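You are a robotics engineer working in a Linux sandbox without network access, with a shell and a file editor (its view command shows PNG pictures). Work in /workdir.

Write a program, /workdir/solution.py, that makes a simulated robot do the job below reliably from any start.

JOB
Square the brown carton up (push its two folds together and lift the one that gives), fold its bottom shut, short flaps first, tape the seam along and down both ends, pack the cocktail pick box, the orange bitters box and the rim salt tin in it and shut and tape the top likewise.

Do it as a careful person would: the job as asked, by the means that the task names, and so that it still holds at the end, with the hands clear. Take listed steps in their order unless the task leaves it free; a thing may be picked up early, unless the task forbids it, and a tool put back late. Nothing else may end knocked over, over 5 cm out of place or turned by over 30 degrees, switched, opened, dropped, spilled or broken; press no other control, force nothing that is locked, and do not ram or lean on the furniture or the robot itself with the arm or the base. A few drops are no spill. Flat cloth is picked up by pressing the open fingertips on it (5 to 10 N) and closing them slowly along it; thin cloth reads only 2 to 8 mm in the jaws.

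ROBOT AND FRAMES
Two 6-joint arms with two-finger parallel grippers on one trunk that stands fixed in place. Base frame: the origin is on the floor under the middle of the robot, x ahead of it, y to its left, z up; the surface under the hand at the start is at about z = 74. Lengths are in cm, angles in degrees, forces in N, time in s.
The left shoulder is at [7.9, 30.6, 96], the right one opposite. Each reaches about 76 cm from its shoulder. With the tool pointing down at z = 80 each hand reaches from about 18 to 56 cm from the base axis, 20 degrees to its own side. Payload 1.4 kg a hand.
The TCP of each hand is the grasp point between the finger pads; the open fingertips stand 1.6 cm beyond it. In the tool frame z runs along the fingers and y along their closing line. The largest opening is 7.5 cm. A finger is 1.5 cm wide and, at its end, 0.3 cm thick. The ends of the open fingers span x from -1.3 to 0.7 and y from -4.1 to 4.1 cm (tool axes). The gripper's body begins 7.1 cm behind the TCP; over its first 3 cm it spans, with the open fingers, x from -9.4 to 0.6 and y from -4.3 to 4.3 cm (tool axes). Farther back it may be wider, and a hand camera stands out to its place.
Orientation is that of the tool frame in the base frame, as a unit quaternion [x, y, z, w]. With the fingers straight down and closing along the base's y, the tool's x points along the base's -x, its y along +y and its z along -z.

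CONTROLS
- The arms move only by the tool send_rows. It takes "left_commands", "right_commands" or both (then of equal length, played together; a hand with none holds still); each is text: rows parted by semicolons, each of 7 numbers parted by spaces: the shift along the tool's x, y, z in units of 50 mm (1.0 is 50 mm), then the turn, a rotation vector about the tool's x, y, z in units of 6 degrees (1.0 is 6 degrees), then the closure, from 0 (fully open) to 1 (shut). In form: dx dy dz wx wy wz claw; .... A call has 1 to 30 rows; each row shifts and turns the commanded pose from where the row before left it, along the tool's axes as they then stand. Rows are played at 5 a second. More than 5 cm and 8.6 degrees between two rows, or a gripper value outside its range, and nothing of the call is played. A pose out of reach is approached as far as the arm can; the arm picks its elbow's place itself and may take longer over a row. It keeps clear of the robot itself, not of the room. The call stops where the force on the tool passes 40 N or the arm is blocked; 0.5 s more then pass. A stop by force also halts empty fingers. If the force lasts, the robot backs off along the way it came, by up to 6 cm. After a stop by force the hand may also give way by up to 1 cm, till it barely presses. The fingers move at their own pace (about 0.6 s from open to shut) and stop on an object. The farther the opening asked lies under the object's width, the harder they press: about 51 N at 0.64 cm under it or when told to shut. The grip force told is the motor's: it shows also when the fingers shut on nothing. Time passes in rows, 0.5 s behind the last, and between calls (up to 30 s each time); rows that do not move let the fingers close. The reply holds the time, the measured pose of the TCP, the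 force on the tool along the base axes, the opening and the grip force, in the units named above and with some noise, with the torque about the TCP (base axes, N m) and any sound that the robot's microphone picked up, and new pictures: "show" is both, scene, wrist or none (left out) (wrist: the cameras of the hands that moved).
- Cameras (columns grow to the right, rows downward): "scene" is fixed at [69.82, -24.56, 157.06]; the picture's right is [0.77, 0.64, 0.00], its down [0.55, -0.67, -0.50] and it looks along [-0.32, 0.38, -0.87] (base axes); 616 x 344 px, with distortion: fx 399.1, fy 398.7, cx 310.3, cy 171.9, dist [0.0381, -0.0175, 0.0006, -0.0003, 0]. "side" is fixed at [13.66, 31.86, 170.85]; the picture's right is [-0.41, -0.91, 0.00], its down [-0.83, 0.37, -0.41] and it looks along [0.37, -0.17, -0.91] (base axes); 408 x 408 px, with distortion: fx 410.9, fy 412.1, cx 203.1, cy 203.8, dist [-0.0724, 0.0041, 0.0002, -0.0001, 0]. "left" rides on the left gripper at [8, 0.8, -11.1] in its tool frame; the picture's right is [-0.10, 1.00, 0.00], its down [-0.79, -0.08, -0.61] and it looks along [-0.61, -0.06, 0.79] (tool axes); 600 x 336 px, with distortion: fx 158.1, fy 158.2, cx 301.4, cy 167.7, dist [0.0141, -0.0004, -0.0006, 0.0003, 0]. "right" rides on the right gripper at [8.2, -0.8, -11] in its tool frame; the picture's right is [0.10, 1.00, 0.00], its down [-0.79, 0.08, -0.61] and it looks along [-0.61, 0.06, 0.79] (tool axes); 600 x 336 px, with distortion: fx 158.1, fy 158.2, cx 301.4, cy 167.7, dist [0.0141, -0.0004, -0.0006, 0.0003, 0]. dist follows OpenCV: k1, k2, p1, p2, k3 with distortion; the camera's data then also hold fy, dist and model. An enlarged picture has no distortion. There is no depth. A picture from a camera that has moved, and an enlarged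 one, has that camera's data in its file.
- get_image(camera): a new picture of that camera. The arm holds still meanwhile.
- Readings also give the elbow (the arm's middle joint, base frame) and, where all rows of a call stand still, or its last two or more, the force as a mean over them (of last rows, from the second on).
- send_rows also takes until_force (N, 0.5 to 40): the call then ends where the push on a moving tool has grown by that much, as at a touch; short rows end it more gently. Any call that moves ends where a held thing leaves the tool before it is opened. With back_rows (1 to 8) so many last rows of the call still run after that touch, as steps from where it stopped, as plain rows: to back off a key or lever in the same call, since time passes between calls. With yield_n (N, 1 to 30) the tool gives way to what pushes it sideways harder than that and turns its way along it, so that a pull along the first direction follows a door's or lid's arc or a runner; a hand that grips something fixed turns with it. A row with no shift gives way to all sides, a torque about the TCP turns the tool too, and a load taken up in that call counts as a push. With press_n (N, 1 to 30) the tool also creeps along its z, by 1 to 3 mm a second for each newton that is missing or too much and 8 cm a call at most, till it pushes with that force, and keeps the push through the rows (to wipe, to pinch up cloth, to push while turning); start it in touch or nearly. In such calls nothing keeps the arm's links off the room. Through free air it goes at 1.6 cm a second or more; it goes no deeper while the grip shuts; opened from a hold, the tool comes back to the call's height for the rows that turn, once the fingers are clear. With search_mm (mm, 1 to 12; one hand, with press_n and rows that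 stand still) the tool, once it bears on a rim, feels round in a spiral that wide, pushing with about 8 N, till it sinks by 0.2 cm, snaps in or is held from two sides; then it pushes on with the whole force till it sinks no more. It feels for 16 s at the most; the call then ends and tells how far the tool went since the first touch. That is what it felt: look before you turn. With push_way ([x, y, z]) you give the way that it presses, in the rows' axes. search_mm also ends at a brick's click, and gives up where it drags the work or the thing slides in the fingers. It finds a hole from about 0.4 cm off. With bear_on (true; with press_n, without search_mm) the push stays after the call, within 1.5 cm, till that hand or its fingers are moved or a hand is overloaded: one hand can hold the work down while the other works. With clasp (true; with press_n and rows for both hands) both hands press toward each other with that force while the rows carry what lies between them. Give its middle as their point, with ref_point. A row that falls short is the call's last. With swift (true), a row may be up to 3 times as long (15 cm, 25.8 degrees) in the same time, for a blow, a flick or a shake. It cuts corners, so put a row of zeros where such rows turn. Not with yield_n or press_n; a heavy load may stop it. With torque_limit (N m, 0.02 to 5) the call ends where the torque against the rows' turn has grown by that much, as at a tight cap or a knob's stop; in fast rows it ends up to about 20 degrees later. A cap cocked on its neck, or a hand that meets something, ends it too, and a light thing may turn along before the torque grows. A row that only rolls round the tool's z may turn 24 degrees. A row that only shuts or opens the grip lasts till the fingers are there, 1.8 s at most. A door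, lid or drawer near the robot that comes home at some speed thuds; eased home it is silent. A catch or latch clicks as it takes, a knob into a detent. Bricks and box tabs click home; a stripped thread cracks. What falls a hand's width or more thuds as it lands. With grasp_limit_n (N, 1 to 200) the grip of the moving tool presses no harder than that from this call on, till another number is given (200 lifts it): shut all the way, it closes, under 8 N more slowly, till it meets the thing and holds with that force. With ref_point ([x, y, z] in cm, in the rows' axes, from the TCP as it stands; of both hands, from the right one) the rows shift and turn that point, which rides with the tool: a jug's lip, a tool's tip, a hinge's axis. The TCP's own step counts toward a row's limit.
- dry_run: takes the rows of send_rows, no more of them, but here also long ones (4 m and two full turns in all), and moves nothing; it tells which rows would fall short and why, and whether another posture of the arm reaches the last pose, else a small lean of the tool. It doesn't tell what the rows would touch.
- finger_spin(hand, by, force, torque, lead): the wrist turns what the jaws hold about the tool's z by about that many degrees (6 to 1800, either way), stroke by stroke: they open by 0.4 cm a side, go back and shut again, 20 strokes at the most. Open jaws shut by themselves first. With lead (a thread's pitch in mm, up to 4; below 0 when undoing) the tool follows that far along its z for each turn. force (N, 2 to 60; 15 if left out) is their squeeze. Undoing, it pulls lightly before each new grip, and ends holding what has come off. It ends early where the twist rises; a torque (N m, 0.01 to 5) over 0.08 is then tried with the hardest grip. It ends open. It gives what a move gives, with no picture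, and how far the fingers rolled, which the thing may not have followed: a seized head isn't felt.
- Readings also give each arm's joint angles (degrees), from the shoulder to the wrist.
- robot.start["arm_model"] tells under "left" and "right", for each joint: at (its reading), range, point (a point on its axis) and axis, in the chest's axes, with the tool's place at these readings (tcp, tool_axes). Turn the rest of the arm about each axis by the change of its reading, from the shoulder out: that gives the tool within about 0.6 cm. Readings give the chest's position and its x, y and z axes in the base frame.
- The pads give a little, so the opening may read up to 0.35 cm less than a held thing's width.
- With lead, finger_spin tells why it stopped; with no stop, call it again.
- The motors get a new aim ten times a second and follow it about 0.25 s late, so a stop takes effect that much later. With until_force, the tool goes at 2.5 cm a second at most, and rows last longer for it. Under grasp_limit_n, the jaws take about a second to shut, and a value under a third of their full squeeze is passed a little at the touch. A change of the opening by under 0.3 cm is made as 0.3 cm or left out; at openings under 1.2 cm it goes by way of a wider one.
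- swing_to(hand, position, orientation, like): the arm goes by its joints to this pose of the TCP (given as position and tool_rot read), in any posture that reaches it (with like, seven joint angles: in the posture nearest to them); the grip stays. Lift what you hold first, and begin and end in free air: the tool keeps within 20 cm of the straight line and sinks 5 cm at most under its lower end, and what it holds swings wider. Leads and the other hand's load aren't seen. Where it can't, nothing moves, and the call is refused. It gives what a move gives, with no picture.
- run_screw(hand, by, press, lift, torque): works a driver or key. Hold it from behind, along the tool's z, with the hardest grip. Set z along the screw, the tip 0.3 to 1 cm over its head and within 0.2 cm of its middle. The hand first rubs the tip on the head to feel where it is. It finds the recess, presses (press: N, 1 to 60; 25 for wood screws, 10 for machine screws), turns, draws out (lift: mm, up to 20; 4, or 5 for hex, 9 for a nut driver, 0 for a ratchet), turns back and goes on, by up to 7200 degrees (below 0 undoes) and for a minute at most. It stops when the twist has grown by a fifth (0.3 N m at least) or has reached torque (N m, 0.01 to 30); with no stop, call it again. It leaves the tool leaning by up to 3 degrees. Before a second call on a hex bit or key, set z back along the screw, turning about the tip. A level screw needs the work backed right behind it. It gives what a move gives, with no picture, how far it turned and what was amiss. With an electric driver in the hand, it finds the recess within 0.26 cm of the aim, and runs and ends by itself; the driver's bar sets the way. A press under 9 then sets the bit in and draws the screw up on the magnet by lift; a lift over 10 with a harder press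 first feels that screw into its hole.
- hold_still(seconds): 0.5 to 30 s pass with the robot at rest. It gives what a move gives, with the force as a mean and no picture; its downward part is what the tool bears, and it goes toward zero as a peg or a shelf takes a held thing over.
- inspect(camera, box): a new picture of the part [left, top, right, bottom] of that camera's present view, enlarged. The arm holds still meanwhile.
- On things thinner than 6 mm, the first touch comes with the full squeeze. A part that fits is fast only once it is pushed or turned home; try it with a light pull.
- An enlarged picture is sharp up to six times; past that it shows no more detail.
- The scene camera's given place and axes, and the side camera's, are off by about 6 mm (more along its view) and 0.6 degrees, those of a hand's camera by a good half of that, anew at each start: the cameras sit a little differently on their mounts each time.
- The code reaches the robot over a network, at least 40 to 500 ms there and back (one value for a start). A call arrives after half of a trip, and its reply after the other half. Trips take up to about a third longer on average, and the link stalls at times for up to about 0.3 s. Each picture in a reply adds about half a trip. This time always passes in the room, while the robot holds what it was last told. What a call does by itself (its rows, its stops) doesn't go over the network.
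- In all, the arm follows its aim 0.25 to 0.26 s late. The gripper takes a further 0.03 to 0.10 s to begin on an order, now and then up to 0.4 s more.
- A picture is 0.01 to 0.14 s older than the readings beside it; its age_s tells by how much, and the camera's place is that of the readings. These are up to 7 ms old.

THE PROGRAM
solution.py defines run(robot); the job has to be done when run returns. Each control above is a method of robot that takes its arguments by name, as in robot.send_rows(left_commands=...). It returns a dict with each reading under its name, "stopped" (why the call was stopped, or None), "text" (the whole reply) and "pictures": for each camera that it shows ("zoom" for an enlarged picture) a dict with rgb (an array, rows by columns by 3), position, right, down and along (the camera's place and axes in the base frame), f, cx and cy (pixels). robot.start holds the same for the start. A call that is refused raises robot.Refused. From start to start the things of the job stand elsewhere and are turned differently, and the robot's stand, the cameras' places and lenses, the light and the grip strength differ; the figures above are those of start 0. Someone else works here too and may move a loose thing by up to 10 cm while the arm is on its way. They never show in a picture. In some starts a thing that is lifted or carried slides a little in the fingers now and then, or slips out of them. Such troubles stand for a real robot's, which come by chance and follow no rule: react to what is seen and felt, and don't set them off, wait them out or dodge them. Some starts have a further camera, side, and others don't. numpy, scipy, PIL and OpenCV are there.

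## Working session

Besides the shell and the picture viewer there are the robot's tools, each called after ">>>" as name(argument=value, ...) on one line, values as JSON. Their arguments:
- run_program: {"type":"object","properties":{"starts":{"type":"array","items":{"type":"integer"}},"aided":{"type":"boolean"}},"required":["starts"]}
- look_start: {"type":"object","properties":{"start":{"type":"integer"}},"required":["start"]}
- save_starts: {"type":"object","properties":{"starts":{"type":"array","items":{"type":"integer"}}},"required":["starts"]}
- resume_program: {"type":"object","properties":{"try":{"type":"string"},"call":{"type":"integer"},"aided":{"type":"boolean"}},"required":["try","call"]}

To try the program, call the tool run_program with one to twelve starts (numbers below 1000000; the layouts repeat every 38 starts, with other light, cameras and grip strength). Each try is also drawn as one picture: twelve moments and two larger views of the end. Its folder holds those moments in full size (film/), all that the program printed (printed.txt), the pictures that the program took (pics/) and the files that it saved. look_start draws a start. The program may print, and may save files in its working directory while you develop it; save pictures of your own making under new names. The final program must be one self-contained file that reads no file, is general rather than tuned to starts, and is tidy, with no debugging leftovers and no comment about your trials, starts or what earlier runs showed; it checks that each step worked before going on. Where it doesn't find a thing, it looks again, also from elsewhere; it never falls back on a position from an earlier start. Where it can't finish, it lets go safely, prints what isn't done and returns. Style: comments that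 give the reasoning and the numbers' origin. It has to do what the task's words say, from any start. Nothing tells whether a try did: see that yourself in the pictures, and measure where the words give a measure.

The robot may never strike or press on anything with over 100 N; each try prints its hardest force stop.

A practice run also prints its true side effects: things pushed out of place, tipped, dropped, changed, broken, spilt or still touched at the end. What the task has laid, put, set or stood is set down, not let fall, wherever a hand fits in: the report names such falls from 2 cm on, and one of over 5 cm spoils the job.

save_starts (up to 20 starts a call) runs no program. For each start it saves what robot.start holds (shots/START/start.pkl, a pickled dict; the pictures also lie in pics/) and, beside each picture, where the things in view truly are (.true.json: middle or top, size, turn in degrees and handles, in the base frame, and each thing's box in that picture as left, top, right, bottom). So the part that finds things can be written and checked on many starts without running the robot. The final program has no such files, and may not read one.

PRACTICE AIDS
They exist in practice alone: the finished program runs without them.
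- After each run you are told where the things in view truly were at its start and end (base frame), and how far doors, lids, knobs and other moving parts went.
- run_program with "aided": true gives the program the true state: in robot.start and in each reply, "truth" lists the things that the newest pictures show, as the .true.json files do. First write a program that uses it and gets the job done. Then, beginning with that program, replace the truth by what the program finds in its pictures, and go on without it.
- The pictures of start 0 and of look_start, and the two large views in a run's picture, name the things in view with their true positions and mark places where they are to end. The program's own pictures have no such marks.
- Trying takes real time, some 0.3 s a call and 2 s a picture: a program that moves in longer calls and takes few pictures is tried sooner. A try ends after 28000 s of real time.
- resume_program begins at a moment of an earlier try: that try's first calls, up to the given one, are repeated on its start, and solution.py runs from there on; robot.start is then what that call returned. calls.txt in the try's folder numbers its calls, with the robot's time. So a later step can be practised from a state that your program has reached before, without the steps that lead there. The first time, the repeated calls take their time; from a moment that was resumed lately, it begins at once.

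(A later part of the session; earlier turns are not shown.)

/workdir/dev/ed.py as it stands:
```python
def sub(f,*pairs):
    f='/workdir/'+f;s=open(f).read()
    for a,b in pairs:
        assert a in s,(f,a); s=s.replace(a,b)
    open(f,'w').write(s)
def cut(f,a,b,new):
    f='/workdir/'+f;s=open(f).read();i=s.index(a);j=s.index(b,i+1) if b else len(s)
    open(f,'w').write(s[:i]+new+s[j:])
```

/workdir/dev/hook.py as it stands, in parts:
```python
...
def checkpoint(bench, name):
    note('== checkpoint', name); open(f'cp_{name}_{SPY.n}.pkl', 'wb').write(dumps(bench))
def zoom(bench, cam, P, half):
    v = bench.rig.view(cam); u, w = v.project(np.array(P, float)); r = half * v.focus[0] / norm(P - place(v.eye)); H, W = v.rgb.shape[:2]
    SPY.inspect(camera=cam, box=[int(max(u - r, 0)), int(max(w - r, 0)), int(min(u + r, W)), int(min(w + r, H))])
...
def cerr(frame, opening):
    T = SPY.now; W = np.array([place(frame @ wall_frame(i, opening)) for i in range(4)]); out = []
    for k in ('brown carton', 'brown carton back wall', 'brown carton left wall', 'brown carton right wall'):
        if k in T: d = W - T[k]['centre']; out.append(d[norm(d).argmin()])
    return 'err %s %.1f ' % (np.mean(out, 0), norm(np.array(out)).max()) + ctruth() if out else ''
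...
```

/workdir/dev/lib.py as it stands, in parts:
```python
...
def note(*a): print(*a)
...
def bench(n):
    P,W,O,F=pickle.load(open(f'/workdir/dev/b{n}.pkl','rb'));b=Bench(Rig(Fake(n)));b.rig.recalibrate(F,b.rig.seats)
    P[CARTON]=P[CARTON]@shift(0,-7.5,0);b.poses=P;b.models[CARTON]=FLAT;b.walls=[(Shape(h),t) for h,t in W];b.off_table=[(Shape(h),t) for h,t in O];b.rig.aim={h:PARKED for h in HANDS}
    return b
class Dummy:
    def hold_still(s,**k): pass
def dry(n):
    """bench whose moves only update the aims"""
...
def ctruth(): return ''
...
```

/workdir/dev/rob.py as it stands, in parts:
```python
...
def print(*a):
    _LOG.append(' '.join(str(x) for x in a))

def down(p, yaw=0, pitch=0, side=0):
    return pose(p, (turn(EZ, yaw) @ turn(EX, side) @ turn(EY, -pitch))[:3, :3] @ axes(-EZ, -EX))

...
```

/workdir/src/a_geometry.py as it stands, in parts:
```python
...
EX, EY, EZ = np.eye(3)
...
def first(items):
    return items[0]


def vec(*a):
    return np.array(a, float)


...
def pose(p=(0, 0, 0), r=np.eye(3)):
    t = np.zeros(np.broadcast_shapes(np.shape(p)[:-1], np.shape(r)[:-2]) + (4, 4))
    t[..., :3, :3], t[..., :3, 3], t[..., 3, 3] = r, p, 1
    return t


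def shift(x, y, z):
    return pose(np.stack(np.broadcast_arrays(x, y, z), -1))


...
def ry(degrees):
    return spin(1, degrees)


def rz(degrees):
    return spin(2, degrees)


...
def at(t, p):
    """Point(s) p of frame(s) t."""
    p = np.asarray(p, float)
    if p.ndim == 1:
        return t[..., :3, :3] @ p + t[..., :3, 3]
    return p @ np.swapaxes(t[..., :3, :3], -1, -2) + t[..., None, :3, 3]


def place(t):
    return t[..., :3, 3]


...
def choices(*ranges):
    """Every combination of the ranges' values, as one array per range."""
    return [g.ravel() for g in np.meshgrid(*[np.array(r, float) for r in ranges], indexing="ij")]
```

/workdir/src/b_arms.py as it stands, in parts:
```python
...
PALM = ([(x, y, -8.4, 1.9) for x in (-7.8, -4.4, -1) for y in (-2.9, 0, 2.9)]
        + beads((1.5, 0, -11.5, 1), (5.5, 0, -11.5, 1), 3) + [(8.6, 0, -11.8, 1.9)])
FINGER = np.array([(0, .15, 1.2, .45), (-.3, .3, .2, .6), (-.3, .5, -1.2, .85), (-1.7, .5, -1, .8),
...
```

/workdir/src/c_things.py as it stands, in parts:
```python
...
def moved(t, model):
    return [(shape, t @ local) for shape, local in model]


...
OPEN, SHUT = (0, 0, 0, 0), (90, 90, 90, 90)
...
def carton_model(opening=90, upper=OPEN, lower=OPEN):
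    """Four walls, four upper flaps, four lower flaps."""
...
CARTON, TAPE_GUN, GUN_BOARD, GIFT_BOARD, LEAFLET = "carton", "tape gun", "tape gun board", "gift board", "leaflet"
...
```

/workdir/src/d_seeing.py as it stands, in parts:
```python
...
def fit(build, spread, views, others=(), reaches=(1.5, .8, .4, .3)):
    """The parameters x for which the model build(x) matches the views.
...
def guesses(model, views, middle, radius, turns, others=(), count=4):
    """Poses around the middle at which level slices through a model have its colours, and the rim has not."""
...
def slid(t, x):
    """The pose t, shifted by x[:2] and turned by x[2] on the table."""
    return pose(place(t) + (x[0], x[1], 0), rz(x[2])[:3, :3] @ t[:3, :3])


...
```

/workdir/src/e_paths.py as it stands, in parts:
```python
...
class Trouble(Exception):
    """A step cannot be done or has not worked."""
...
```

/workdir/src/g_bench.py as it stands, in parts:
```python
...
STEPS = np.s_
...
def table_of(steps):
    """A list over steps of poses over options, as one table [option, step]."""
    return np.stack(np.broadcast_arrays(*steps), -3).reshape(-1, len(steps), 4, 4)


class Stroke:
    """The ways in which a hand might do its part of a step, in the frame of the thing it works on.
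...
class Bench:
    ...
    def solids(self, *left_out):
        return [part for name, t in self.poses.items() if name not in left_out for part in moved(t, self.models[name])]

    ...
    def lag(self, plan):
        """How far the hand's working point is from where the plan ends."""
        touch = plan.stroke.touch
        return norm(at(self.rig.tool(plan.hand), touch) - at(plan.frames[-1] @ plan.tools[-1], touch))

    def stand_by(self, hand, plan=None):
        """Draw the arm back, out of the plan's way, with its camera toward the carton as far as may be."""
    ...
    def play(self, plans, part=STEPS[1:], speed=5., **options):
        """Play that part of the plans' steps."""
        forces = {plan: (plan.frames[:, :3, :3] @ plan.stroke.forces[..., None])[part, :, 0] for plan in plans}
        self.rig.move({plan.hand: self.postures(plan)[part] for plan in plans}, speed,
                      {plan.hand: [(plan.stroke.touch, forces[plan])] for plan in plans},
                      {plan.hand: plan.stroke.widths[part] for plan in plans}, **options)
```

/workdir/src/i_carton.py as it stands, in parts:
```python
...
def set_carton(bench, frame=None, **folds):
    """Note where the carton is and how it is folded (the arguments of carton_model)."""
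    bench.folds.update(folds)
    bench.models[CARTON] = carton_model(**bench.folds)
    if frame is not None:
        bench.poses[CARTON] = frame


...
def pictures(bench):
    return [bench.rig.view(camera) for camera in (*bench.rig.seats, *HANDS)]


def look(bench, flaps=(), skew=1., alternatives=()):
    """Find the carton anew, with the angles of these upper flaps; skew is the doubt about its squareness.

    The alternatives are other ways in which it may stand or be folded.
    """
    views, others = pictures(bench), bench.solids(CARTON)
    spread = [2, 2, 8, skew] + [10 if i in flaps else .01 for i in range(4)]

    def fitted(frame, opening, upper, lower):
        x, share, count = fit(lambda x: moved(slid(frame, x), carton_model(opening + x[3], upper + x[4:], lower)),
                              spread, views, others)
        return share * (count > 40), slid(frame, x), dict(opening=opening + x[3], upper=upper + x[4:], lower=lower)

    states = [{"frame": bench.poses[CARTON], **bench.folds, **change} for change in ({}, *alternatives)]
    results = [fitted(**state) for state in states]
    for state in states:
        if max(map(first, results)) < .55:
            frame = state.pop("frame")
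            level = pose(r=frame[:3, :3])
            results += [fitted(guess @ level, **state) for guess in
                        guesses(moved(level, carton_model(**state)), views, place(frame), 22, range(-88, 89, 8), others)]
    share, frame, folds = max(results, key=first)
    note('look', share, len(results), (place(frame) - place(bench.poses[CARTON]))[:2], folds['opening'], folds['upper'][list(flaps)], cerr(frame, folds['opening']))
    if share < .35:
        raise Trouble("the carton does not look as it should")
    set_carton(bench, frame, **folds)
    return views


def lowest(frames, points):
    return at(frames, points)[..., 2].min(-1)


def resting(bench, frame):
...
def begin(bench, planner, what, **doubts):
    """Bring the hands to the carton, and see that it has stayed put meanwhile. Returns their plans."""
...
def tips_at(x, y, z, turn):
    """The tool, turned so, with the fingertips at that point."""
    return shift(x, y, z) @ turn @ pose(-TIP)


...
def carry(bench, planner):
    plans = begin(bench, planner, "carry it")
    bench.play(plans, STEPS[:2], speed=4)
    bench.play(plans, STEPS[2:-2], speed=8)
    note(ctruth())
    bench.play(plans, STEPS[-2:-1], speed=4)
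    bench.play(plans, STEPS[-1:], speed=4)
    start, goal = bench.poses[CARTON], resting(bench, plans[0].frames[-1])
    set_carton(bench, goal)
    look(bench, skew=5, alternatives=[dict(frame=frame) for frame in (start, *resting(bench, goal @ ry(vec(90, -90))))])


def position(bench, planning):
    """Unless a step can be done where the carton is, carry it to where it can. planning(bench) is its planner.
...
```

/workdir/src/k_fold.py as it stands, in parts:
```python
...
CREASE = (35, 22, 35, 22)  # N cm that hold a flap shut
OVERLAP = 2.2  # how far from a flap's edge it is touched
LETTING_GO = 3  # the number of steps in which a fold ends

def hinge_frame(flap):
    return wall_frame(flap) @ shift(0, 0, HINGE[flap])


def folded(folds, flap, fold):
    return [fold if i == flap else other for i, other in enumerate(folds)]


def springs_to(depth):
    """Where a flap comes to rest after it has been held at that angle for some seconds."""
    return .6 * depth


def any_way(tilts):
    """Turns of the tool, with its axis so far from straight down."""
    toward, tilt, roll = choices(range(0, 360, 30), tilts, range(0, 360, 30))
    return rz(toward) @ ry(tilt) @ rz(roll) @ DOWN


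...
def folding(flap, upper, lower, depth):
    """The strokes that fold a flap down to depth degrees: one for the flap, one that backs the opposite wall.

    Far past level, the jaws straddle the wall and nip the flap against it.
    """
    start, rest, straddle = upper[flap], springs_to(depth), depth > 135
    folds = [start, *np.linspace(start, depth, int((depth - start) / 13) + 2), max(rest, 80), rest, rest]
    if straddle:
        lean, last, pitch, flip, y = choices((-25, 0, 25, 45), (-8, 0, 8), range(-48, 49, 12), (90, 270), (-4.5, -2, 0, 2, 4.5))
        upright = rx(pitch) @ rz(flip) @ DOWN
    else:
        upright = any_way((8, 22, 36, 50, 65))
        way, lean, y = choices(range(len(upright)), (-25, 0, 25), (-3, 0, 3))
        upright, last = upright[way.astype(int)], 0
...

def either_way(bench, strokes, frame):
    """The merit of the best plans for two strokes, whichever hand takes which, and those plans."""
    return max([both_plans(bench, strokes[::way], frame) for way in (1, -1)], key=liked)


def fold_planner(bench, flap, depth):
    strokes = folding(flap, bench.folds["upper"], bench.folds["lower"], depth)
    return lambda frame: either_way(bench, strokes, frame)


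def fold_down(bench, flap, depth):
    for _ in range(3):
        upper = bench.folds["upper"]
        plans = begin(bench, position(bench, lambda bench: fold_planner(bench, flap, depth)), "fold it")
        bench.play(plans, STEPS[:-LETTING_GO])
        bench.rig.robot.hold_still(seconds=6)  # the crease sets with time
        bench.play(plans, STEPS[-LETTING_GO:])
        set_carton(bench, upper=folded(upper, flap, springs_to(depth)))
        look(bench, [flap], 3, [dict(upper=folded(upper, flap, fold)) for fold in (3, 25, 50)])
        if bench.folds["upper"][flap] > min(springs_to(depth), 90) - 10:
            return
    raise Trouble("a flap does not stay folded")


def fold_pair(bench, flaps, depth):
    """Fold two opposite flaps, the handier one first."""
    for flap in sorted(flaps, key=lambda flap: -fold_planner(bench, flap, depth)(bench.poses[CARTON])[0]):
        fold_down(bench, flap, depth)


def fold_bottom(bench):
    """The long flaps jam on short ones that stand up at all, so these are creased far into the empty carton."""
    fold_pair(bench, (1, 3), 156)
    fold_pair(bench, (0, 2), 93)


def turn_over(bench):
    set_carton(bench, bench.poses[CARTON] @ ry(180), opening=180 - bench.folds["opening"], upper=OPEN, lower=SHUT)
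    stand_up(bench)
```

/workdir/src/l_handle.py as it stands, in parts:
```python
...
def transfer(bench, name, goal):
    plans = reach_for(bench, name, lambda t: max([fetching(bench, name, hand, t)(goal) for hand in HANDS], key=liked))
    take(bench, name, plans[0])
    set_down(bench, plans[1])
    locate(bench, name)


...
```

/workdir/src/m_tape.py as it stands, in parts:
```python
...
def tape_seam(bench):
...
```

View /workdir/view/p.png

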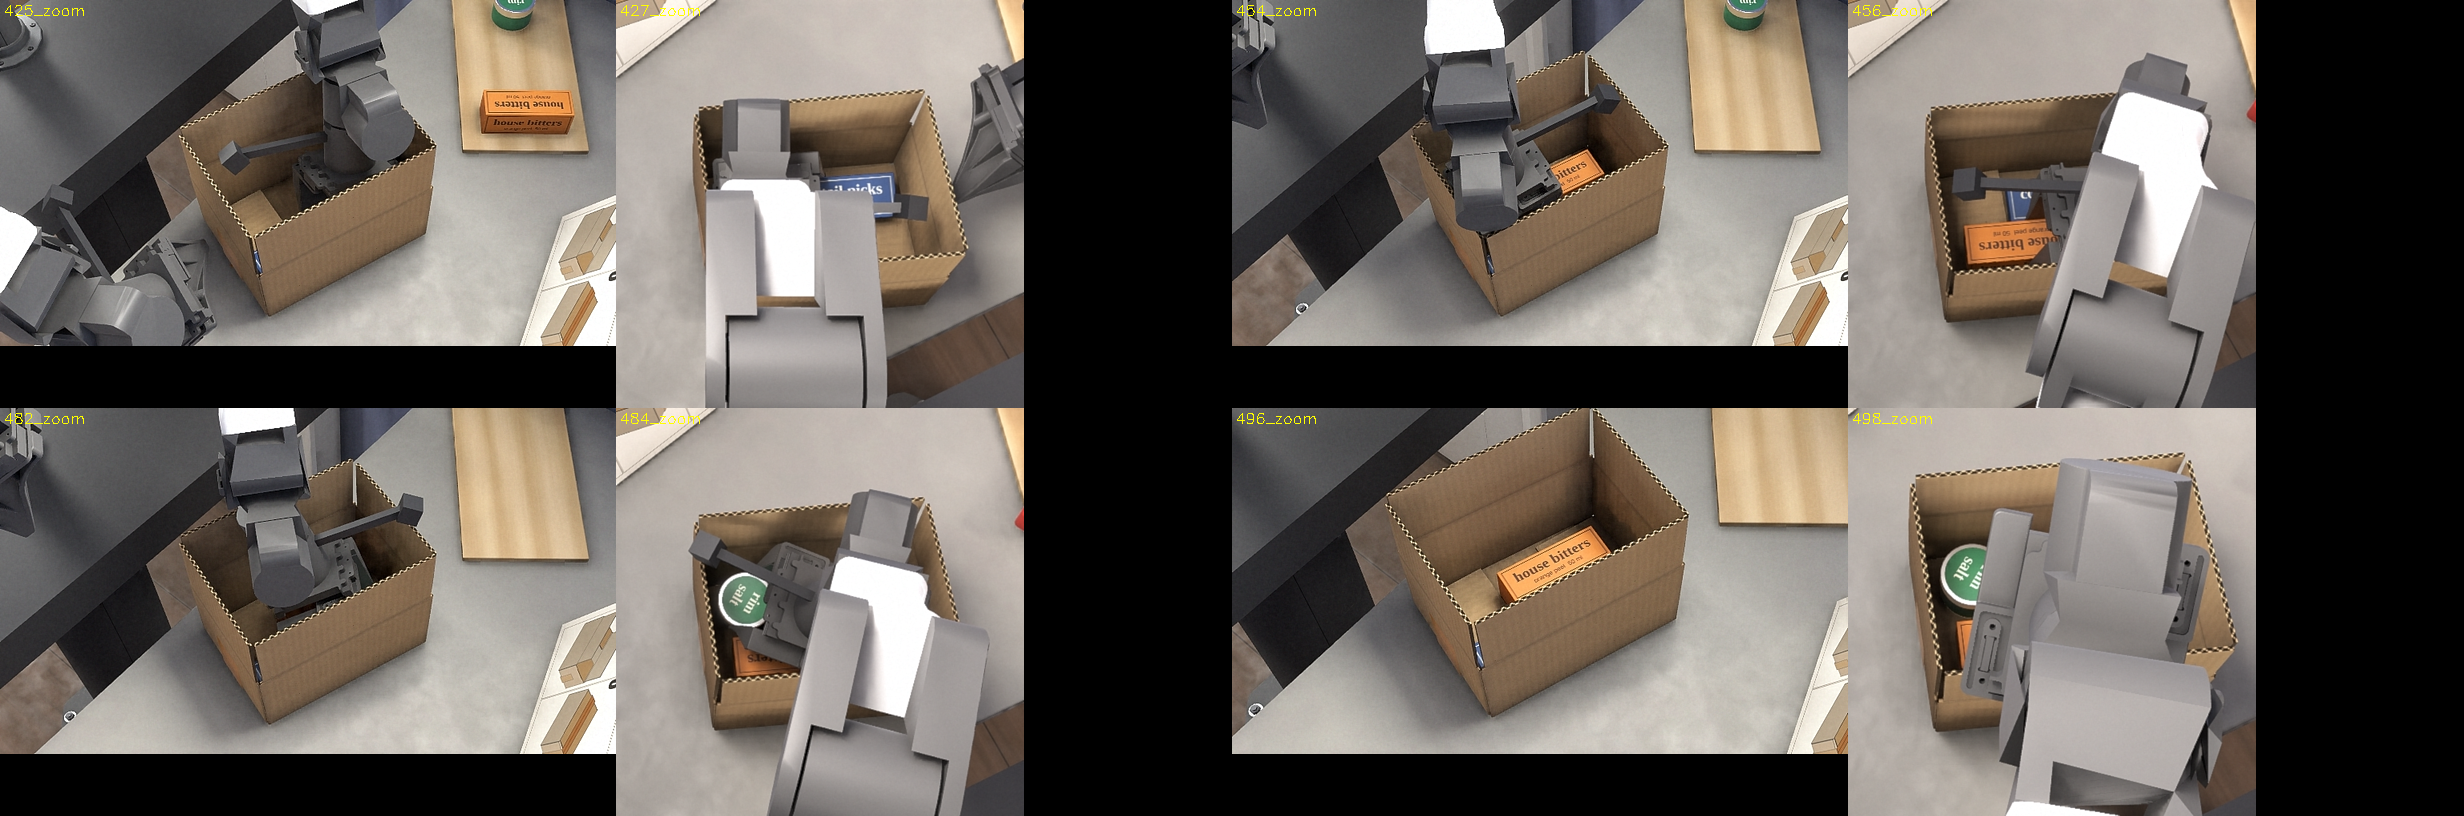

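```bash
cd /workdir && cat > /tmp/e.py <<'E'
import sys;sys.path.insert(0,'/workdir/dev')
from ed import *
sub('src/b_arms.py',("(8.6, 0, -11.8, 1.9)","(8.6, 0, -11.8, 1.5)"))
sub('src/k_fold.py',('''def fold_planner(bench, flap, depth):
    strokes = folding(flap, bench.folds["upper"], bench.folds["lower"], depth)
    return lambda frame: either_way(bench, strokes, frame)
''','''def fold_planner(bench, flap, depth):
    upper = bench.folds["upper"]
    ducked = [short for short in (1, 3) if flap % 2 == 0 and upper[flap - 2] < 30 and upper[short] < 84][-1:]
    push, back = folding(flap, folded(upper, *ducked, DUCKED) if ducked else upper, bench.folds["lower"], depth)
    strokes = push, ducking(*ducked, push.scenes) if ducked else back
    return lambda frame: either_way(bench, strokes, frame)
'''),('''def either_way(''','''def ducking(flap, scenes):
    """Hold a short flap down while a long one is folded. Pressed near its hinge, it steadies the carton too."""
    turn = any_way((8, 22, 36, 50))
    way, y = choices(range(len(turn)), (-4, -2.5, 2.5, 4))
    x, _, low = at(ry(DUCKED), (-.3, 0, 3))
    heights = [3.5] + (len(scenes) - 2) * [low] + [3.5]
    return Stroke(table_of([hinge_frame(flap) @ tips_at(x, y, z, turn[way.astype(int)]) for z in heights]), scenes,
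                  forces=[-CREASE[flap] / 3 * (z < 0) * EZ for z in heights], touching=4, liking=np.abs(y) / 40)


def either_way('''),("LETTING_GO = 3","DUCKED = 105  # how far a short flap is held down\nLETTING_GO = 3"),
('''def turn_over(''','''def fold_top(bench):
    """The short flaps are creased as far as the goods below them allow."""
    fold_down(bench, 1, 148)
    fold_down(bench, 3, 116)
    fold_pair(bench, (0, 2), 93)


def turn_over('''))
E
python3 /tmp/e.py; cat > /tmp/a.py <<'E'
import sys;sys.path.insert(0,'/workdir/dev')
from lib import *
b=dry(0);b.packed=dict.fromkeys(GOODS)
for up,fl,d in ((OPEN,1,148),((0,89,0,0),3,116),((0,89,0,70),0,93),((0,89,0,70),2,93),((56,89,0,88),2,93),((0,89,56,88),0,93)):
  set_carton(b,shift(35,9,79.22)@rz(161),opening=90,upper=up,lower=SHUT);p=fold_planner(b,fl,d);print(up,fl)
  for x,y in ((35,9),(42,4),(42,-8)): print(' ',x,y,*['%4.1f'%m if m>0 else '   .' for h in range(-180,180,20) for m in [p(shift(x,y,79.22)@rz(h))[0]]])
E
python3 /tmp/a.py
```

```text
(0, 0, 0, 0) 1
  35 9  0.6  0.6  0.6  0.6  0.6  0.6  0.6  0.6  0.6  0.6  0.6  0.6  0.6  0.3  0.3  0.5  0.6  0.6
  42 4  0.6  0.6  0.6  0.6    .    .  0.4  0.6  0.6  0.6  0.6  0.5  0.7  0.7  0.7  0.6  0.6  0.6
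  42 -8  0.6  0.6  0.6  0.6    .    .  0.6  0.6  0.6  0.6  0.6  0.6  0.6  0.6  0.6  0.6  0.3  0.6
(0, 89, 0, 0) 3
  35 9  1.0  1.0  1.0  1.0  0.8  0.8  1.0  1.0  1.0  1.0  1.0  1.0  1.0  1.0  1.0  1.0  1.0  1.0
  42 4  1.0  1.0  1.0  1.0  1.0  1.0  1.0  1.0  1.0  1.0  1.0  1.0  1.0    .  0.9  1.0  1.0  1.0
  42 -8  1.0  1.0  1.0  1.0  1.0  0.9  1.0  1.0  1.0  1.0  1.0  1.0  1.0  1.0    .  1.0  1.0  1.0
(0, 89, 0, 70) 0
  35 9  1.0  1.0  1.0  1.0  0.4  0.4  0.8  1.0  1.0  1.0  1.0  1.0  0.8  0.9  0.8  0.9  1.0  0.9
  42 4  1.0  1.0  1.0  0.5  0.4  0.4  0.3  1.0  1.0  1.0  1.0  1.0  1.0  0.9  1.0  1.0  1.0  0.9
  42 -8  1.0  1.0  1.0  0.9  0.9  0.8  0.8  0.8  1.0  1.0  1.0  1.0  1.0  1.0  1.0  1.0  1.0  1.0
(0, 89, 0, 70) 2
  35 9  1.0  1.0  1.0  0.9  0.9  0.9  1.0  1.0  1.0  1.0  1.0  0.9  0.9  0.8  0.9  0.9  0.9  1.0
  42 4  1.0  1.0  0.8  0.8  0.8  0.8  0.9  1.0  1.0  1.0  1.0  1.0  1.0  1.0  1.0  0.9  1.0  1.0
  42 -8  1.0  1.0  1.0  0.6  0.2    .    .  1.0  1.0  1.0  1.0  1.0  1.0  1.0  0.9  1.0  1.0  1.0
(56, 89, 0, 88) 2
  35 9  1.0  1.0  1.0  1.0  1.0  1.0  1.0  1.0  1.0  1.0  1.0  1.0  1.0  1.0  1.0  1.0  1.0  1.0
  42 4  1.0  1.0  1.0  1.0  1.0  1.0  1.0  1.0  1.0  1.0  1.0  1.0  1.0  1.0  1.0  1.0  1.0  1.0
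  42 -8  1.0  1.0  1.0  1.0  1.0  1.0  1.0  1.0  1.0  1.0  1.0  1.0  1.0  1.0  1.0  1.0  1.0  1.0
(0, 89, 56, 88) 0
  35 9  1.0  1.0  1.0  1.0  1.0  1.0  1.0  1.0  1.0  1.0  1.0  1.0  1.0  1.0  1.0  1.0  1.0  1.0
  42 4  1.0  1.0  1.0  1.0  1.0  1.0  1.0  1.0  1.0  1.0  1.0  1.0  1.0  1.0  1.0  1.0  1.0  1.0
  42 -8  1.0  1.0  1.0  1.0  1.0  1.0  1.0  1.0  1.0  1.0  1.0  1.0  1.0  1.0  1.0  1.0  1.0  1.0
```

```bash
cd /workdir && cat > /tmp/e.py <<'E'
import sys;sys.path.insert(0,'/workdir/dev')
from ed import *
sub('src/k_fold.py',('''        set_carton(bench, upper=folded(upper, flap, springs_to(depth)))
''','''        upper = upper if flap % 2 else np.maximum(upper, (0, 88, 0, 88))  # a long flap keeps the short ones down
        set_carton(bench, upper=folded(upper, flap, springs_to(depth)))
'''),('''        bench.play(plans, STEPS[-LETTING_GO:])''','''        note(ctruth())
        bench.play(plans, STEPS[-LETTING_GO:])'''))
E
python3 /tmp/e.py; cd dev; cat > w6.py <<'E'
def main(bench):
    fold_top(bench);checkpoint(bench,'top')
    tape_seam(bench);checkpoint(bench,'taped2')
    transfer(bench,TAPE_GUN,shift(44.9,-29.7,77.8)@rz(-17))
    for h in HANDS: bench.stand_by(h)
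    for c in bench.rig.seats: zoom(bench,c,place(bench.poses[CARTON]),17)
E
./B w6.py 053 salt
```

```text
/workdir/runs/053_start0/cp_salt_436.pkl
```

>>> resume_program(try="053_start0", call=436, aided=true)

```text
start 0: the program ran to its end; ended at 1234 s after 42 calls; force stops 0; side effects: none; picture: runs/054_start0/film.png
truly, at the start (base frame, cm): brown carton middle [41.3, 12.3, 74.2], turned -105.0 degrees; cocktail pick box middle [41.1, 44.8, 76.0], turned -141.0 degrees; brown carton inside top [37.0, 13.5, 81.8], turned -105.0 degrees; orange bitters box middle [46.7, 37.8, 76.9], turned -141.0 degrees; rim salt tin middle [35.3, 52.0, 76.8], turned -141.0 degrees; brown carton back bottom flap middle [28.8, 0.1, 75.1], turned to 0.0 degrees (shut 90.0, open 0.0); brown carton back wall middle [37.4, -2.2, 75.1], turned to 178.0 degrees (shut 90.0, open 0.0); gift board middle [40.8, 45.2, 74.4], turned -141.0 degrees; brown carton front bottom flap middle [32.7, 14.6, 74.2], turned to 0.0 degrees (shut 90.0, open 0.0); brown carton back top flap middle [46.0, -4.5, 75.1], turned to 0.0 degrees (shut 90.0, open 0.0); brown carton left bottom flap middle [33.9, 17.4, 74.8], turned to 0.0 degrees (shut 90.0, open 0.0); brown carton left wall middle [42.1, 15.2, 74.8], turned to 2.0 degrees (shut 90.0, open 0.0); brown carton front top flap middle [49.9, 10.0, 74.2], turned to 0.0 degrees (shut 90.0, open 0.0); brown carton left top flap middle [50.3, 13.0, 74.8], turned to 0.0 degrees (shut 90.0, open 0.0); red tape gun middle [45.7, -29.5, 77.8], turned -17.0 degrees; tape gun board middle [46.1, -29.9, 74.4], turned -107.0 degrees
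truly, at the end (base frame, cm): brown carton middle [41.7, 0.9, 79.2], turned -119.0 degrees; cocktail pick box middle [36.5, 0.3, 75.8], turned -117.0 degrees; brown carton inside top [35.0, 4.6, 74.8], turned -119.0 degrees; orange bitters box middle [34.2, 7.5, 76.7], turned 64.0 degrees; rim salt tin middle [41.6, 8.8, 76.6], turned 120.0 degrees; brown carton left wall middle [40.0, 13.7, 79.2], turned to 87.4 degrees (shut 90.0, open 0.0); brown carton right top flap middle [31.3, -1.6, 83.7], turned to 92.8 degrees (shut 90.0, open 0.0); brown carton front top flap middle [41.6, 1.0, 88.1], turned to 1.0 degrees (shut 90.0, open 0.0); brown carton left top flap middle [39.9, 13.6, 87.7], turned to 1.3 degrees (shut 90.0, open 0.0); brown carton right wall middle [29.6, -5.0, 79.2], turned to 87.4 degrees (shut 90.0, open 0.0); brown carton left bottom flap middle [38.3, 10.3, 74.6], turned to 89.8 degrees (shut 90.0, open 0.0); brown carton right bottom flap middle [31.3, -1.6, 74.6], turned to 89.8 degrees (shut 90.0, open 0.0); brown carton back top flap middle [27.9, 7.8, 88.1], turned to 0.1 degrees (shut 90.0, open 0.0); brown carton front bottom flap middle [38.3, 2.8, 74.2], turned to 90.1 degrees (shut 90.0, open 0.0); brown carton back wall middle [27.9, 7.8, 79.2], turned to 92.6 degrees (shut 90.0, open 0.0); brown carton back bottom flap middle [31.3, 5.9, 74.2], turned to 90.1 degrees (shut 90.0, open 0.0)
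truly, parts that move: brown carton back bottom flap turns from 90 (shut) to 0 (open) degrees: 0 at the start, 0 to 90.4 on the way, 90.1 at the end; brown carton back wall turns from 90 (shut) to 0 (open) degrees: 178 at the start, 92.6 to 178 on the way, 92.6 at the end; brown carton front bottom flap turns from 90 (shut) to 0 (open) degrees: 0 at the start, 0 to 90.3 on the way, 90.1 at the end; brown carton back top flap turns from 90 (shut) to 0 (open) degrees: 0 at the start, 0 to 0.1 on the way, 0.1 at the end; brown carton left bottom flap turns from 90 (shut) to 0 (open) degrees: 0 at the start, 0 to 94.3 on the way, 89.8 at the end; brown carton left wall turns from 90 (shut) to 0 (open) degrees: 2 at the start, 2 to 87.4 on the way, 87.4 at the end; brown carton front top flap turns from 90 (shut) to 0 (open) degrees: 0 at the start, 0 to 1.1 on the way, 1 at the end; brown carton left top flap turns from 90 (shut) to 0 (open) degrees: 0 at the start, 0 to 1.4 on the way, 1.3 at the end
```

```bash
cd /workdir/dev && ./F zoom 2 | sed -E 's/err \[[^]]*\]//; s/b [0-9 -]+ t/t/' | cut -c1-150
```

```text
/workdir/runs/054_start0
436 fold it 0.61 ['left', 'right']
444 look 0.79 1 [ 0.2 -0.1] 92.77 []  0.9 |C 43.2 7.0 79.2 y -110.0 t 90 W 87 t 1 1 1 0
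447 |C 42.6 4.6 79.2 y -114.0 t 90 W 87 t 1 149 1 0
452 look 0.88 4 [-0.3 -1.6] 92.58 [27.3]  0.9 |C 42.9 5.0 79.2 y -113.0 t 90 W 87 t 1 89 1 0
452 fold it 0.61 ['left', 'right']
458 look 0.88 1 [ 0.1 -0.1] 92.98 []  0.8 |C 42.9 5.0 79.2 y -113.0 t 90 W 87 t 1 89 1 0
460 |C 42.2 2.8 79.2 y -116.0 t 90 W 87 t 1 153 1 0
465 look 0.91 4 [-0.5 -1.6] 92.44 [48.1]  0.9 |C 42.3 2.9 79.2 y -116.0 t 90 W 87 t 1 93 1 0
465 fold it 0.61 ['left', 'right']
471 look 0.86 1 [ 0.1 -0. ] 92.84 []  0.8 |C 42.3 2.9 79.2 y -116.0 t 90 W 87 t 1 93 1 0
473 |C 41.2 0.3 79.2 y -120.0 t 90 W 87 t 1 149 1 0
478 look 0.87 4 [-0.6 -1.6] 92.19 [20.8]  1.0 |C 41.7 0.9 79.2 y -119.0 t 90 W 87 t 1 93 1 0
478 FAIL fold_down:1645 < fold_top:1662 < main:2118 Trouble('a flap does not stay folded')Traceback (most recent call last):
  File "/workdir/dev/pics.py", line 14, in <module>
    save('p.png',grid(ims,cols));print(len(fs))
                 ~~~~^^^^^^^^^^
  File "/workdir/dev/common.py", line 10, in grid
    h=max(i.shape[0] for i in ims);w=max(i.shape[1] for i in ims)
ValueError: max() iterable argument is empty
```

View /workdir/view/p.png

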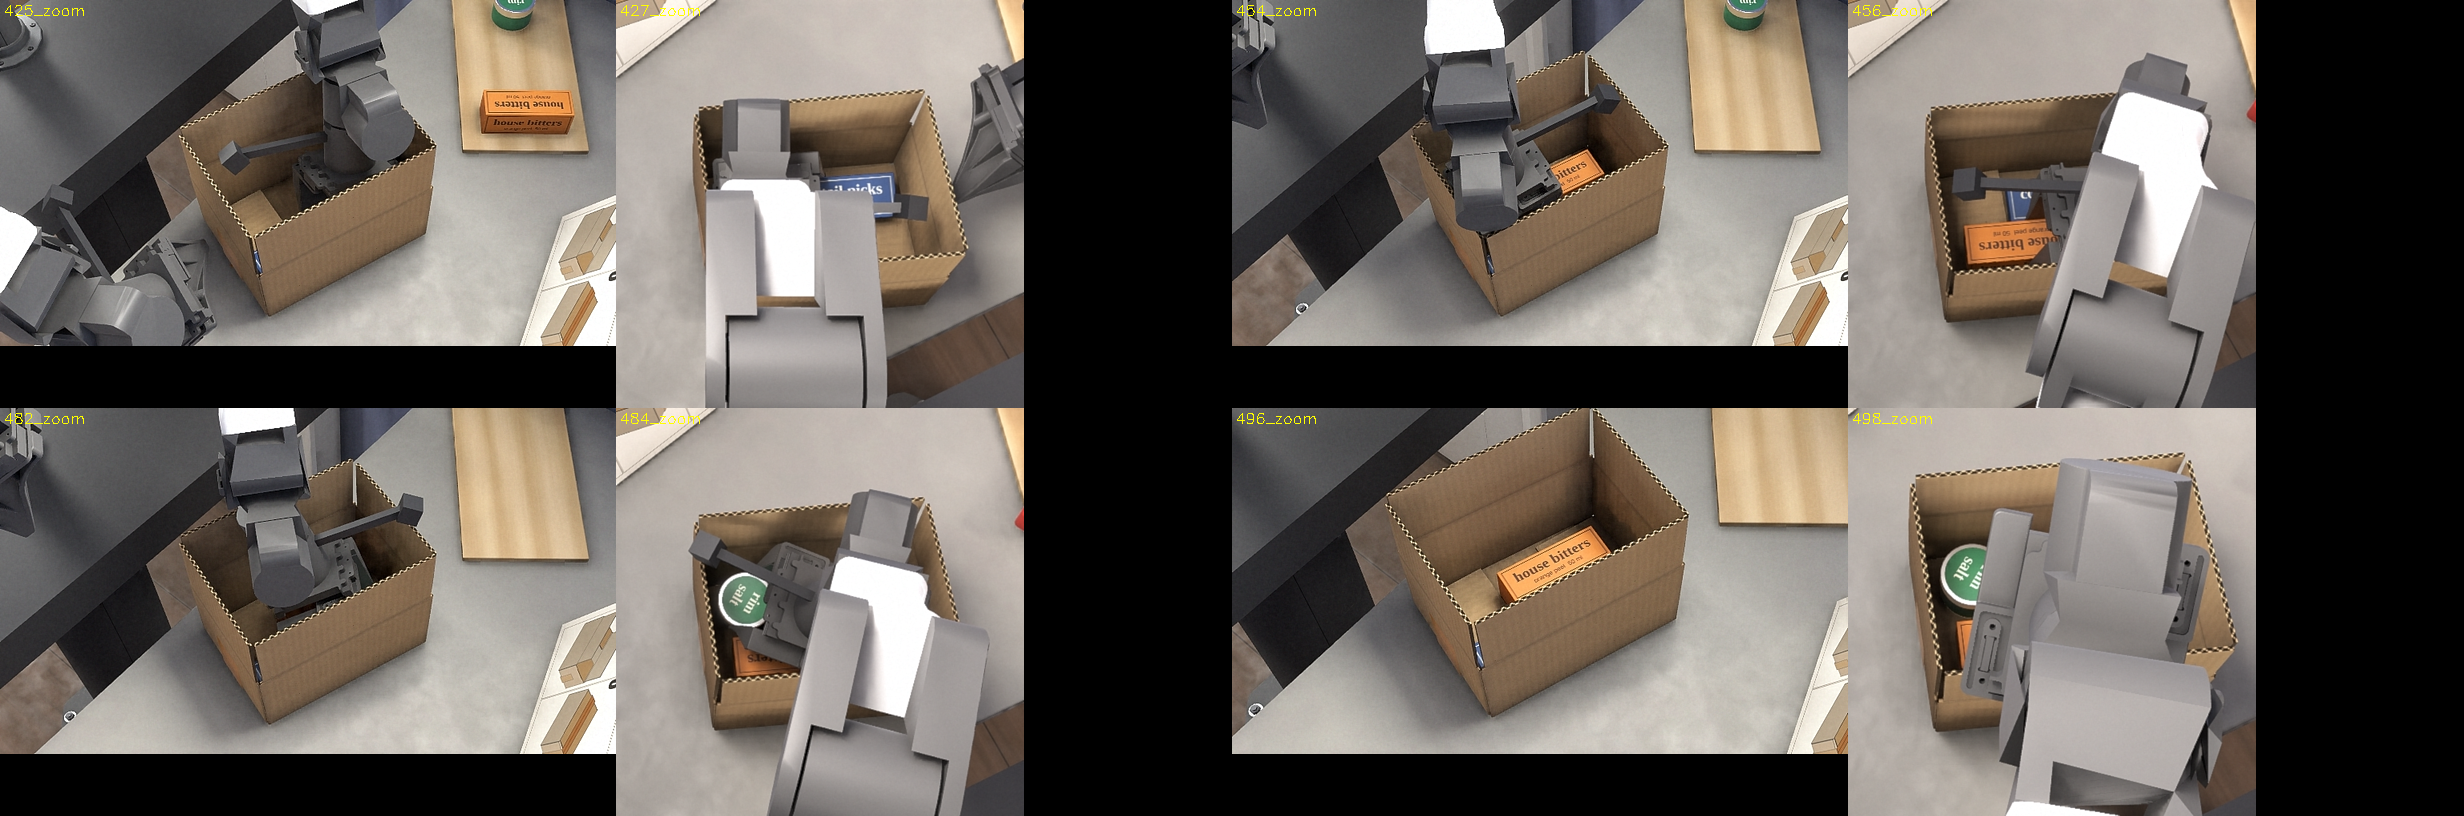

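```bash
cd /workdir && cat > /tmp/e.py <<'E'
import sys;sys.path.insert(0,'/workdir/dev')
from ed import *
cut('src/i_carton.py','def look(','def lowest(','''def look(bench, flaps=(), skew=1., alternatives=()):
    """Find the carton anew, with the angles of these upper flaps; skew is the doubt about its squareness.

    The alternatives are other ways in which it may stand or be folded. A flap seen against the
    carton has no outline, so an alternative has to match clearly better than what is expected.
    """
    views, others, results = pictures(bench), bench.solids(CARTON), []
    spread = [2, 2, 8, skew] + [10 if i in flaps else .01 for i in range(4)]

    def try_out(frame, opening, upper, lower, doubt=.05):
        x, share, count = fit(lambda x: moved(slid(frame, x), carton_model(opening + x[3], upper + x[4:], lower)),
                              spread, views, others)
        results.append((share * (count > 40) - doubt, slid(frame, x), dict(opening=opening + x[3], upper=upper + x[4:], lower=lower)))

    states = [{"frame": bench.poses[CARTON], **bench.folds, **change} for change in (dict(doubt=0), *alternatives)]
    for state in states:
        try_out(**state)
    for state in states:
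        if max(map(first, results)) < .55:
            frame = state.pop("frame")
            level = pose(r=frame[:3, :3])
            model = moved(level, carton_model(state["opening"], state["upper"], state["lower"]))
            for guess in guesses(model, views, place(frame), 22, range(-88, 89, 8), others):
                try_out(guess @ level, **state)
    share, frame, folds = max(results, key=first)
    note('look', vec(*map(first, results)) * 10, (place(frame) - place(bench.poses[CARTON]))[:2], folds['opening'], folds['upper'][list(flaps)], cerr(frame, folds['opening']))
    if share < .35:
        raise Trouble("the carton does not look as it should")
    set_carton(bench, frame, **folds)
    return views


''')
sub('src/k_fold.py',("start, rest, straddle = upper[flap], springs_to","start, rest, straddle = min(upper[flap], 0), springs_to"))
cut('src/k_fold.py','def fold_down(','def turn_over(','''def fold_down(bench, flap, depth):
    """Fold a flap, and tell whether it has stayed down."""
    plans = begin(bench, position(bench, lambda bench: fold_planner(bench, flap, depth)), "fold it")
    bench.play(plans, STEPS[:-LETTING_GO])
    bench.rig.robot.hold_still(seconds=7)  # the crease sets with time
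    note(ctruth(), bench.lag(plans[0]), bench.lag(plans[1]))
    bench.play(plans, STEPS[-LETTING_GO:])
    upper = bench.folds["upper"]
    kept = upper if flap % 2 else np.maximum(upper, (0, 88, 0, 88))  # a long flap keeps the short ones down
    set_carton(bench, upper=folded(kept, flap, springs_to(depth)))
    look(bench, [flap], 3, [dict(upper=folded(upper, flap, fold)) for fold in (3, 25)])
    return bench.folds["upper"][flap] > springs_to(depth) - 14


def fold_pair(bench, depths):
    """Fold two opposite flaps to their depths, the handier one first."""
    flaps = sorted(depths, key=lambda flap: -fold_planner(bench, flap, depths[flap])(bench.poses[CARTON])[0])
    return all(fold_down(bench, flap, depths[flap]) for flap in flaps)


def fold_shut(bench):
    """The long flaps jam on short ones that stand up at all, so these are creased as far as the goods allow."""
    for _ in range(5):
        standing = {flap: 93 for flap in (0, 2) if bench.folds["upper"][flap] < springs_to(93) - 14}
        if len(standing) < 2 or fold_pair(bench, {1: 149, 3: 116} if bench.packed else {1: 156, 3: 156}):
            if fold_pair(bench, standing):
                return
    raise Trouble("a flap does not stay folded")


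''')
sub('dev/w6.py',("fold_top","fold_shut"))
E
python3 /tmp/e.py; cd dev; ./B w6.py 053 salt
```

```text
/workdir/runs/053_start0/cp_salt_436.pkl
```

>>> resume_program(try="053_start0", call=436, aided=true)

```text
start 0: the program ran to its end; ended at 1660 s after 183 calls; force stops 1, the hardest at 46 N; side effects: carton front top is still touched; tape gun is still touched; picture: runs/055_start0/film.png
truly, at the start (base frame, cm): brown carton middle [41.3, 12.3, 74.2], turned -105.0 degrees; cocktail pick box middle [41.1, 44.8, 76.0], turned -141.0 degrees; brown carton inside top [37.0, 13.5, 81.8], turned -105.0 degrees; orange bitters box middle [46.7, 37.8, 76.9], turned -141.0 degrees; rim salt tin middle [35.3, 52.0, 76.8], turned -141.0 degrees; brown carton back bottom flap middle [28.8, 0.1, 75.1], turned to 0.0 degrees (shut 90.0, open 0.0); brown carton back wall middle [37.4, -2.2, 75.1], turned to 178.0 degrees (shut 90.0, open 0.0); gift board middle [40.8, 45.2, 74.4], turned -141.0 degrees; brown carton front bottom flap middle [32.7, 14.6, 74.2], turned to 0.0 degrees (shut 90.0, open 0.0); brown carton back top flap middle [46.0, -4.5, 75.1], turned to 0.0 degrees (shut 90.0, open 0.0); brown carton left bottom flap middle [33.9, 17.4, 74.8], turned to 0.0 degrees (shut 90.0, open 0.0); brown carton left wall middle [42.1, 15.2, 74.8], turned to 2.0 degrees (shut 90.0, open 0.0); brown carton front top flap middle [49.9, 10.0, 74.2], turned to 0.0 degrees (shut 90.0, open 0.0); brown carton left top flap middle [50.3, 13.0, 74.8], turned to 0.0 degrees (shut 90.0, open 0.0); red tape gun middle [45.7, -29.5, 77.8], turned -17.0 degrees; tape gun board middle [46.1, -29.9, 74.4], turned -107.0 degrees
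truly, at the end (base frame, cm): brown carton middle [49.2, 12.2, 79.2], turned -25.0 degrees; orange bitters box middle [42.3, 4.0, 76.7], turned 151.0 degrees; rim salt tin middle [41.4, 11.5, 76.6], turned -153.0 degrees; brown carton left top flap middle [39.4, 8.1, 83.9], turned to 89.5 degrees (shut 90.0, open 0.0); brown carton left wall middle [36.0, 9.9, 79.2], turned to 92.4 degrees (shut 90.0, open 0.0); red tape gun middle [66.9, -4.4, 90.6], turned 160.0 degrees; brown carton front top flap middle [47.6, 8.8, 84.4], turned to 88.4 degrees (shut 90.0, open 0.0); brown carton left bottom flap middle [39.4, 8.1, 74.5], turned to 89.7 degrees (shut 90.0, open 0.0); brown carton back top flap middle [42.2, -1.4, 88.1], turned to 0.9 degrees (shut 90.0, open 0.0); brown carton back wall middle [42.2, -1.4, 79.2], turned to 87.6 degrees (shut 90.0, open 0.0); brown carton front bottom flap middle [47.6, 8.8, 74.2], turned to 90.0 degrees (shut 90.0, open 0.0); brown carton right top flap middle [52.0, 2.7, 83.8], turned to 91.7 degrees (shut 90.0, open 0.0); brown carton right bottom flap middle [52.0, 2.7, 74.5], turned to 89.7 degrees (shut 90.0, open 0.0); brown carton right wall middle [55.4, 0.9, 79.2], turned to 92.4 degrees (shut 90.0, open 0.0); carton leaflet middle [73.6, 11.8, 87.3], turned -73.0 degrees; gift board middle [40.8, 45.2, 74.4], turned -141.0 degrees
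truly, parts that move: brown carton back bottom flap turns from 90 (shut) to 0 (open) degrees: 0 at the start, 0 to 90.3 on the way, 90 at the end; brown carton back wall turns from 90 (shut) to 0 (open) degrees: 178 at the start, 87.6 to 178 on the way, 87.6 at the end; brown carton front bottom flap turns from 90 (shut) to 0 (open) degrees: 0 at the start, 0 to 90.3 on the way, 90 at the end; brown carton back top flap turns from 90 (shut) to 0 (open) degrees: 0 at the start, 0 to 7.7 on the way, 0.9 at the end; brown carton left bottom flap turns from 90 (shut) to 0 (open) degrees: 0 at the start, 0 to 90 on the way, 89.7 at the end; brown carton left wall turns from 90 (shut) to 0 (open) degrees: 2 at the start, 2 to 92.4 on the way, 92.4 at the end; brown carton front top flap turns from 90 (shut) to 0 (open) degrees: 0 at the start, 0 to 90.4 on the way, 88.4 at the end; brown carton left top flap turns from 90 (shut) to 0 (open) degrees: 0 at the start, 0 to 128.8 on the way, 89.5 at the end
```

```bash
cd /workdir/dev && ./F zoom 2 2>&1| sed -E 's/err \[[^]]*\]//; s/b [0-9 -]+ t/t/' | cut -c1-150
```

```text
/workdir/runs/055_start0
436 fold it 1.00 ['left', 'right']
443 look [7.7] [ 0.1 -0.1] 93.26 []  1.0 |C 43.2 7.0 79.2 y -110.0 t 90 W 87 t 1 1 1 0
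445 |C 43.1 6.9 79.2 y -110.0 t 90 W 87 t 122 1 0 0 6.14 1.68
450 look [8.2 7.4 7.5] [-0. -0.] 93.25 [77.1]  0.9 |C 43.1 6.9 79.2 y -110.0 t 90 W 87 t 72 1 0 0
450 fold it 0.60 ['left', 'right']
458 look [7.5] [ 0. -0.1] 92.53 []  0.9 |C 43.1 6.9 79.2 y -110.0 t 90 W 87 t 72 1 0 0
461 |C 42.5 4.8 79.2 y -113.0 t 90 W 87 t 72 152 0 0 1.82 7.03
466 look [8. 7.3 7.7] [-0.4 -1.5] 92.35 [81.6]  1.0 |C 42.7 5.0 79.2 y -112.0 t 90 W 87 t 72 92 0 0
466 fold it 1.00 ['left', 'right']
474 look [7.1] [0.1 0. ] 93.22 []  0.9 |C 42.7 5.0 79.2 y -112.0 t 90 W 87 t 72 92 0 0
476 |C 48.8 8.7 79.2 y -87.0 t 90 W 87 t 116 92 0 8 5.09 6.72
481 look [1.4 0.7 0.8 1.1 1.1 1.5 1. 0.6 0.9 0.8 6.9] [6.3 0.5] 92.62 [-0.8]  0.8 |C 49.3 9.0 79.2 y -86.0 t 90 W 87 t 72 92 0 2
481 fold it 1.00 ['left', 'right']
488 look [8.5] [0. 0.] 92.73 []  0.8 |C 49.3 9.0 79.2 y -86.0 t 90 W 87 t 72 92 0 2
490 |C 49.3 9.1 79.2 y -86.0 t 90 W 87 t 129 92 0 2 6.56 1.86
495 look [8.1 7. 7.5] [-0. 0.1] 92.71 [68.]  0.8 |C 49.2 9.2 79.2 y -86.0 t 90 W 87 t 78 92 0 2
495 fold it 0.60 ['left', 'right']
502 look [6.8] [-0.1 0. ] 92.23 []  0.8 |C 49.2 9.2 79.2 y -86.0 t 90 W 87 t 78 92 0 2
504 |C 49.0 8.1 79.2 y -85.0 t 90 W 87 t 77 151 0 1 1.89 6.70
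509 look [6.7 6.3 6.3] [-0.3 -1.5] 92.42 [93.7]  0.9 |C 48.9 8.0 79.2 y -84.0 t 90 W 87 t 77 92 0 1
509 fold it 1.00 ['left', 'right']
517 look [7.7] [ 0. -0.] 93.15 []  0.9 |C 48.9 8.0 79.2 y -84.0 t 90 W 87 t 77 92 0 1
519 |C 53.3 10.6 79.2 y -62.0 t 90 W 88 t 114 92 0 2 4.26 6.22
524 look [1.2 1.2 1. 6.3 2.1 2.2 2.5] [5.4 0.4] 92.42 [83.1]  0.8 |C 53.1 11.4 79.2 y -59.0 t 90 W 88 t 78 92 0 2
524 fold it 1.00 ['left', 'right']
531 look [6.2] [-0.5 -0.3] 90.63 []  2.0 |C 53.1 11.4 79.2 y -59.0 t 90 W 88 t 78 92 0 2
531 fold it 1.00 ['left', 'right']
538 look [5.8] [0.5 0.3] 92.33 []  0.9 |C 53.1 11.4 79.2 y -59.0 t 90 W 88 t 78 92 0 2
540 |C 53.3 10.7 79.2 y -57.0 t 90 W 92 t 90 92 90 0 5.02 1.64
545 look [6.1 4.4 5.6] [ 0. -0.3] 87.16 [42.4]  0.8 |C 53.3 10.7 79.2 y -57.0 t 90 W 92 t 85 92 52 0
545 == checkpoint top
545 position -1 0.90 (([44., 6.]), 63, 33)
545 carry it 0.72 ['left', 'right']
552 look [3.5 5.1 1.8 1.5 0. ] [3.6 0.7] 87.28 []  0.8 |C 55.3 13.2 79.2 y -40.0 t 90 W 92 t 85 92 52 1
552 carry it 0.72 ['left', 'right']
559 look [5.9] [ 0. -0.] 87.36 []  0.8 |C 55.3 13.2 79.2 y -40.0 t 90 W 92 t 85 92 52 1
561 |C 48.9 12.4 79.4 y -26.0 t 89 W 92 t 85 92 52 1
567 look [ 5.4 0.5 0.4 0.9 5.4 2.1 2.5 0.9 4.9 1.3 1.4 1.5 1. 1.5 0.6 0.3 1.2 0.7 0.2 -0.5] [ 0.6 -0.5] 87.36 []  0.8 |C 48.9 12.5 79.2 y -26.0 t 90 W
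567 take tape gun 1.00 right
573 locate tape gun 0.53 1  -0.8
577 tape it 0.92 ['left', 'right']
586 look [6.9] [-0.1 0.1] 86.98 []  0.9 |C 48.9 12.5 79.2 y -26.0 t 90 W 92 t 85 92 52 1
588 heard rip
589 heard snap
590 [True, False] 0.93
603 look [7.5 7. ] [-0.2 -0.1] 86.84 [91.1 51.3]  0.9 |C 48.6 12.6 79.2 y -25.0 t 90 W 92 t 87 92 53 1
603 take tape gun 1.00 right
607 locate tape gun 0.78 1  -0.4
611 tape it 0.80 ['left', 'right']
618 look [7.1] [ 0. -0.] 86.95 []  0.9 |C 48.6 12.6 79.2 y -25.0 t 90 W 92 t 87 92 53 1
619 FAIL play:784 < move:772 < play:992 < lay_strip:1918 < tape_seam:1950 < main:2117 Blocked('stopped in row 20 (left hand): the force on the tool pa
Traceback (most recent call last):
  File "/workdir/dev/pics.py", line 14, in <module>
    save('p.png',grid(ims,cols));print(len(fs))
                 ~~~~^^^^^^^^^^
  File "/workdir/dev/common.py", line 10, in grid
    h=max(i.shape[0] for i in ims);w=max(i.shape[1] for i in ims)
ValueError: max() iterable argument is empty
```

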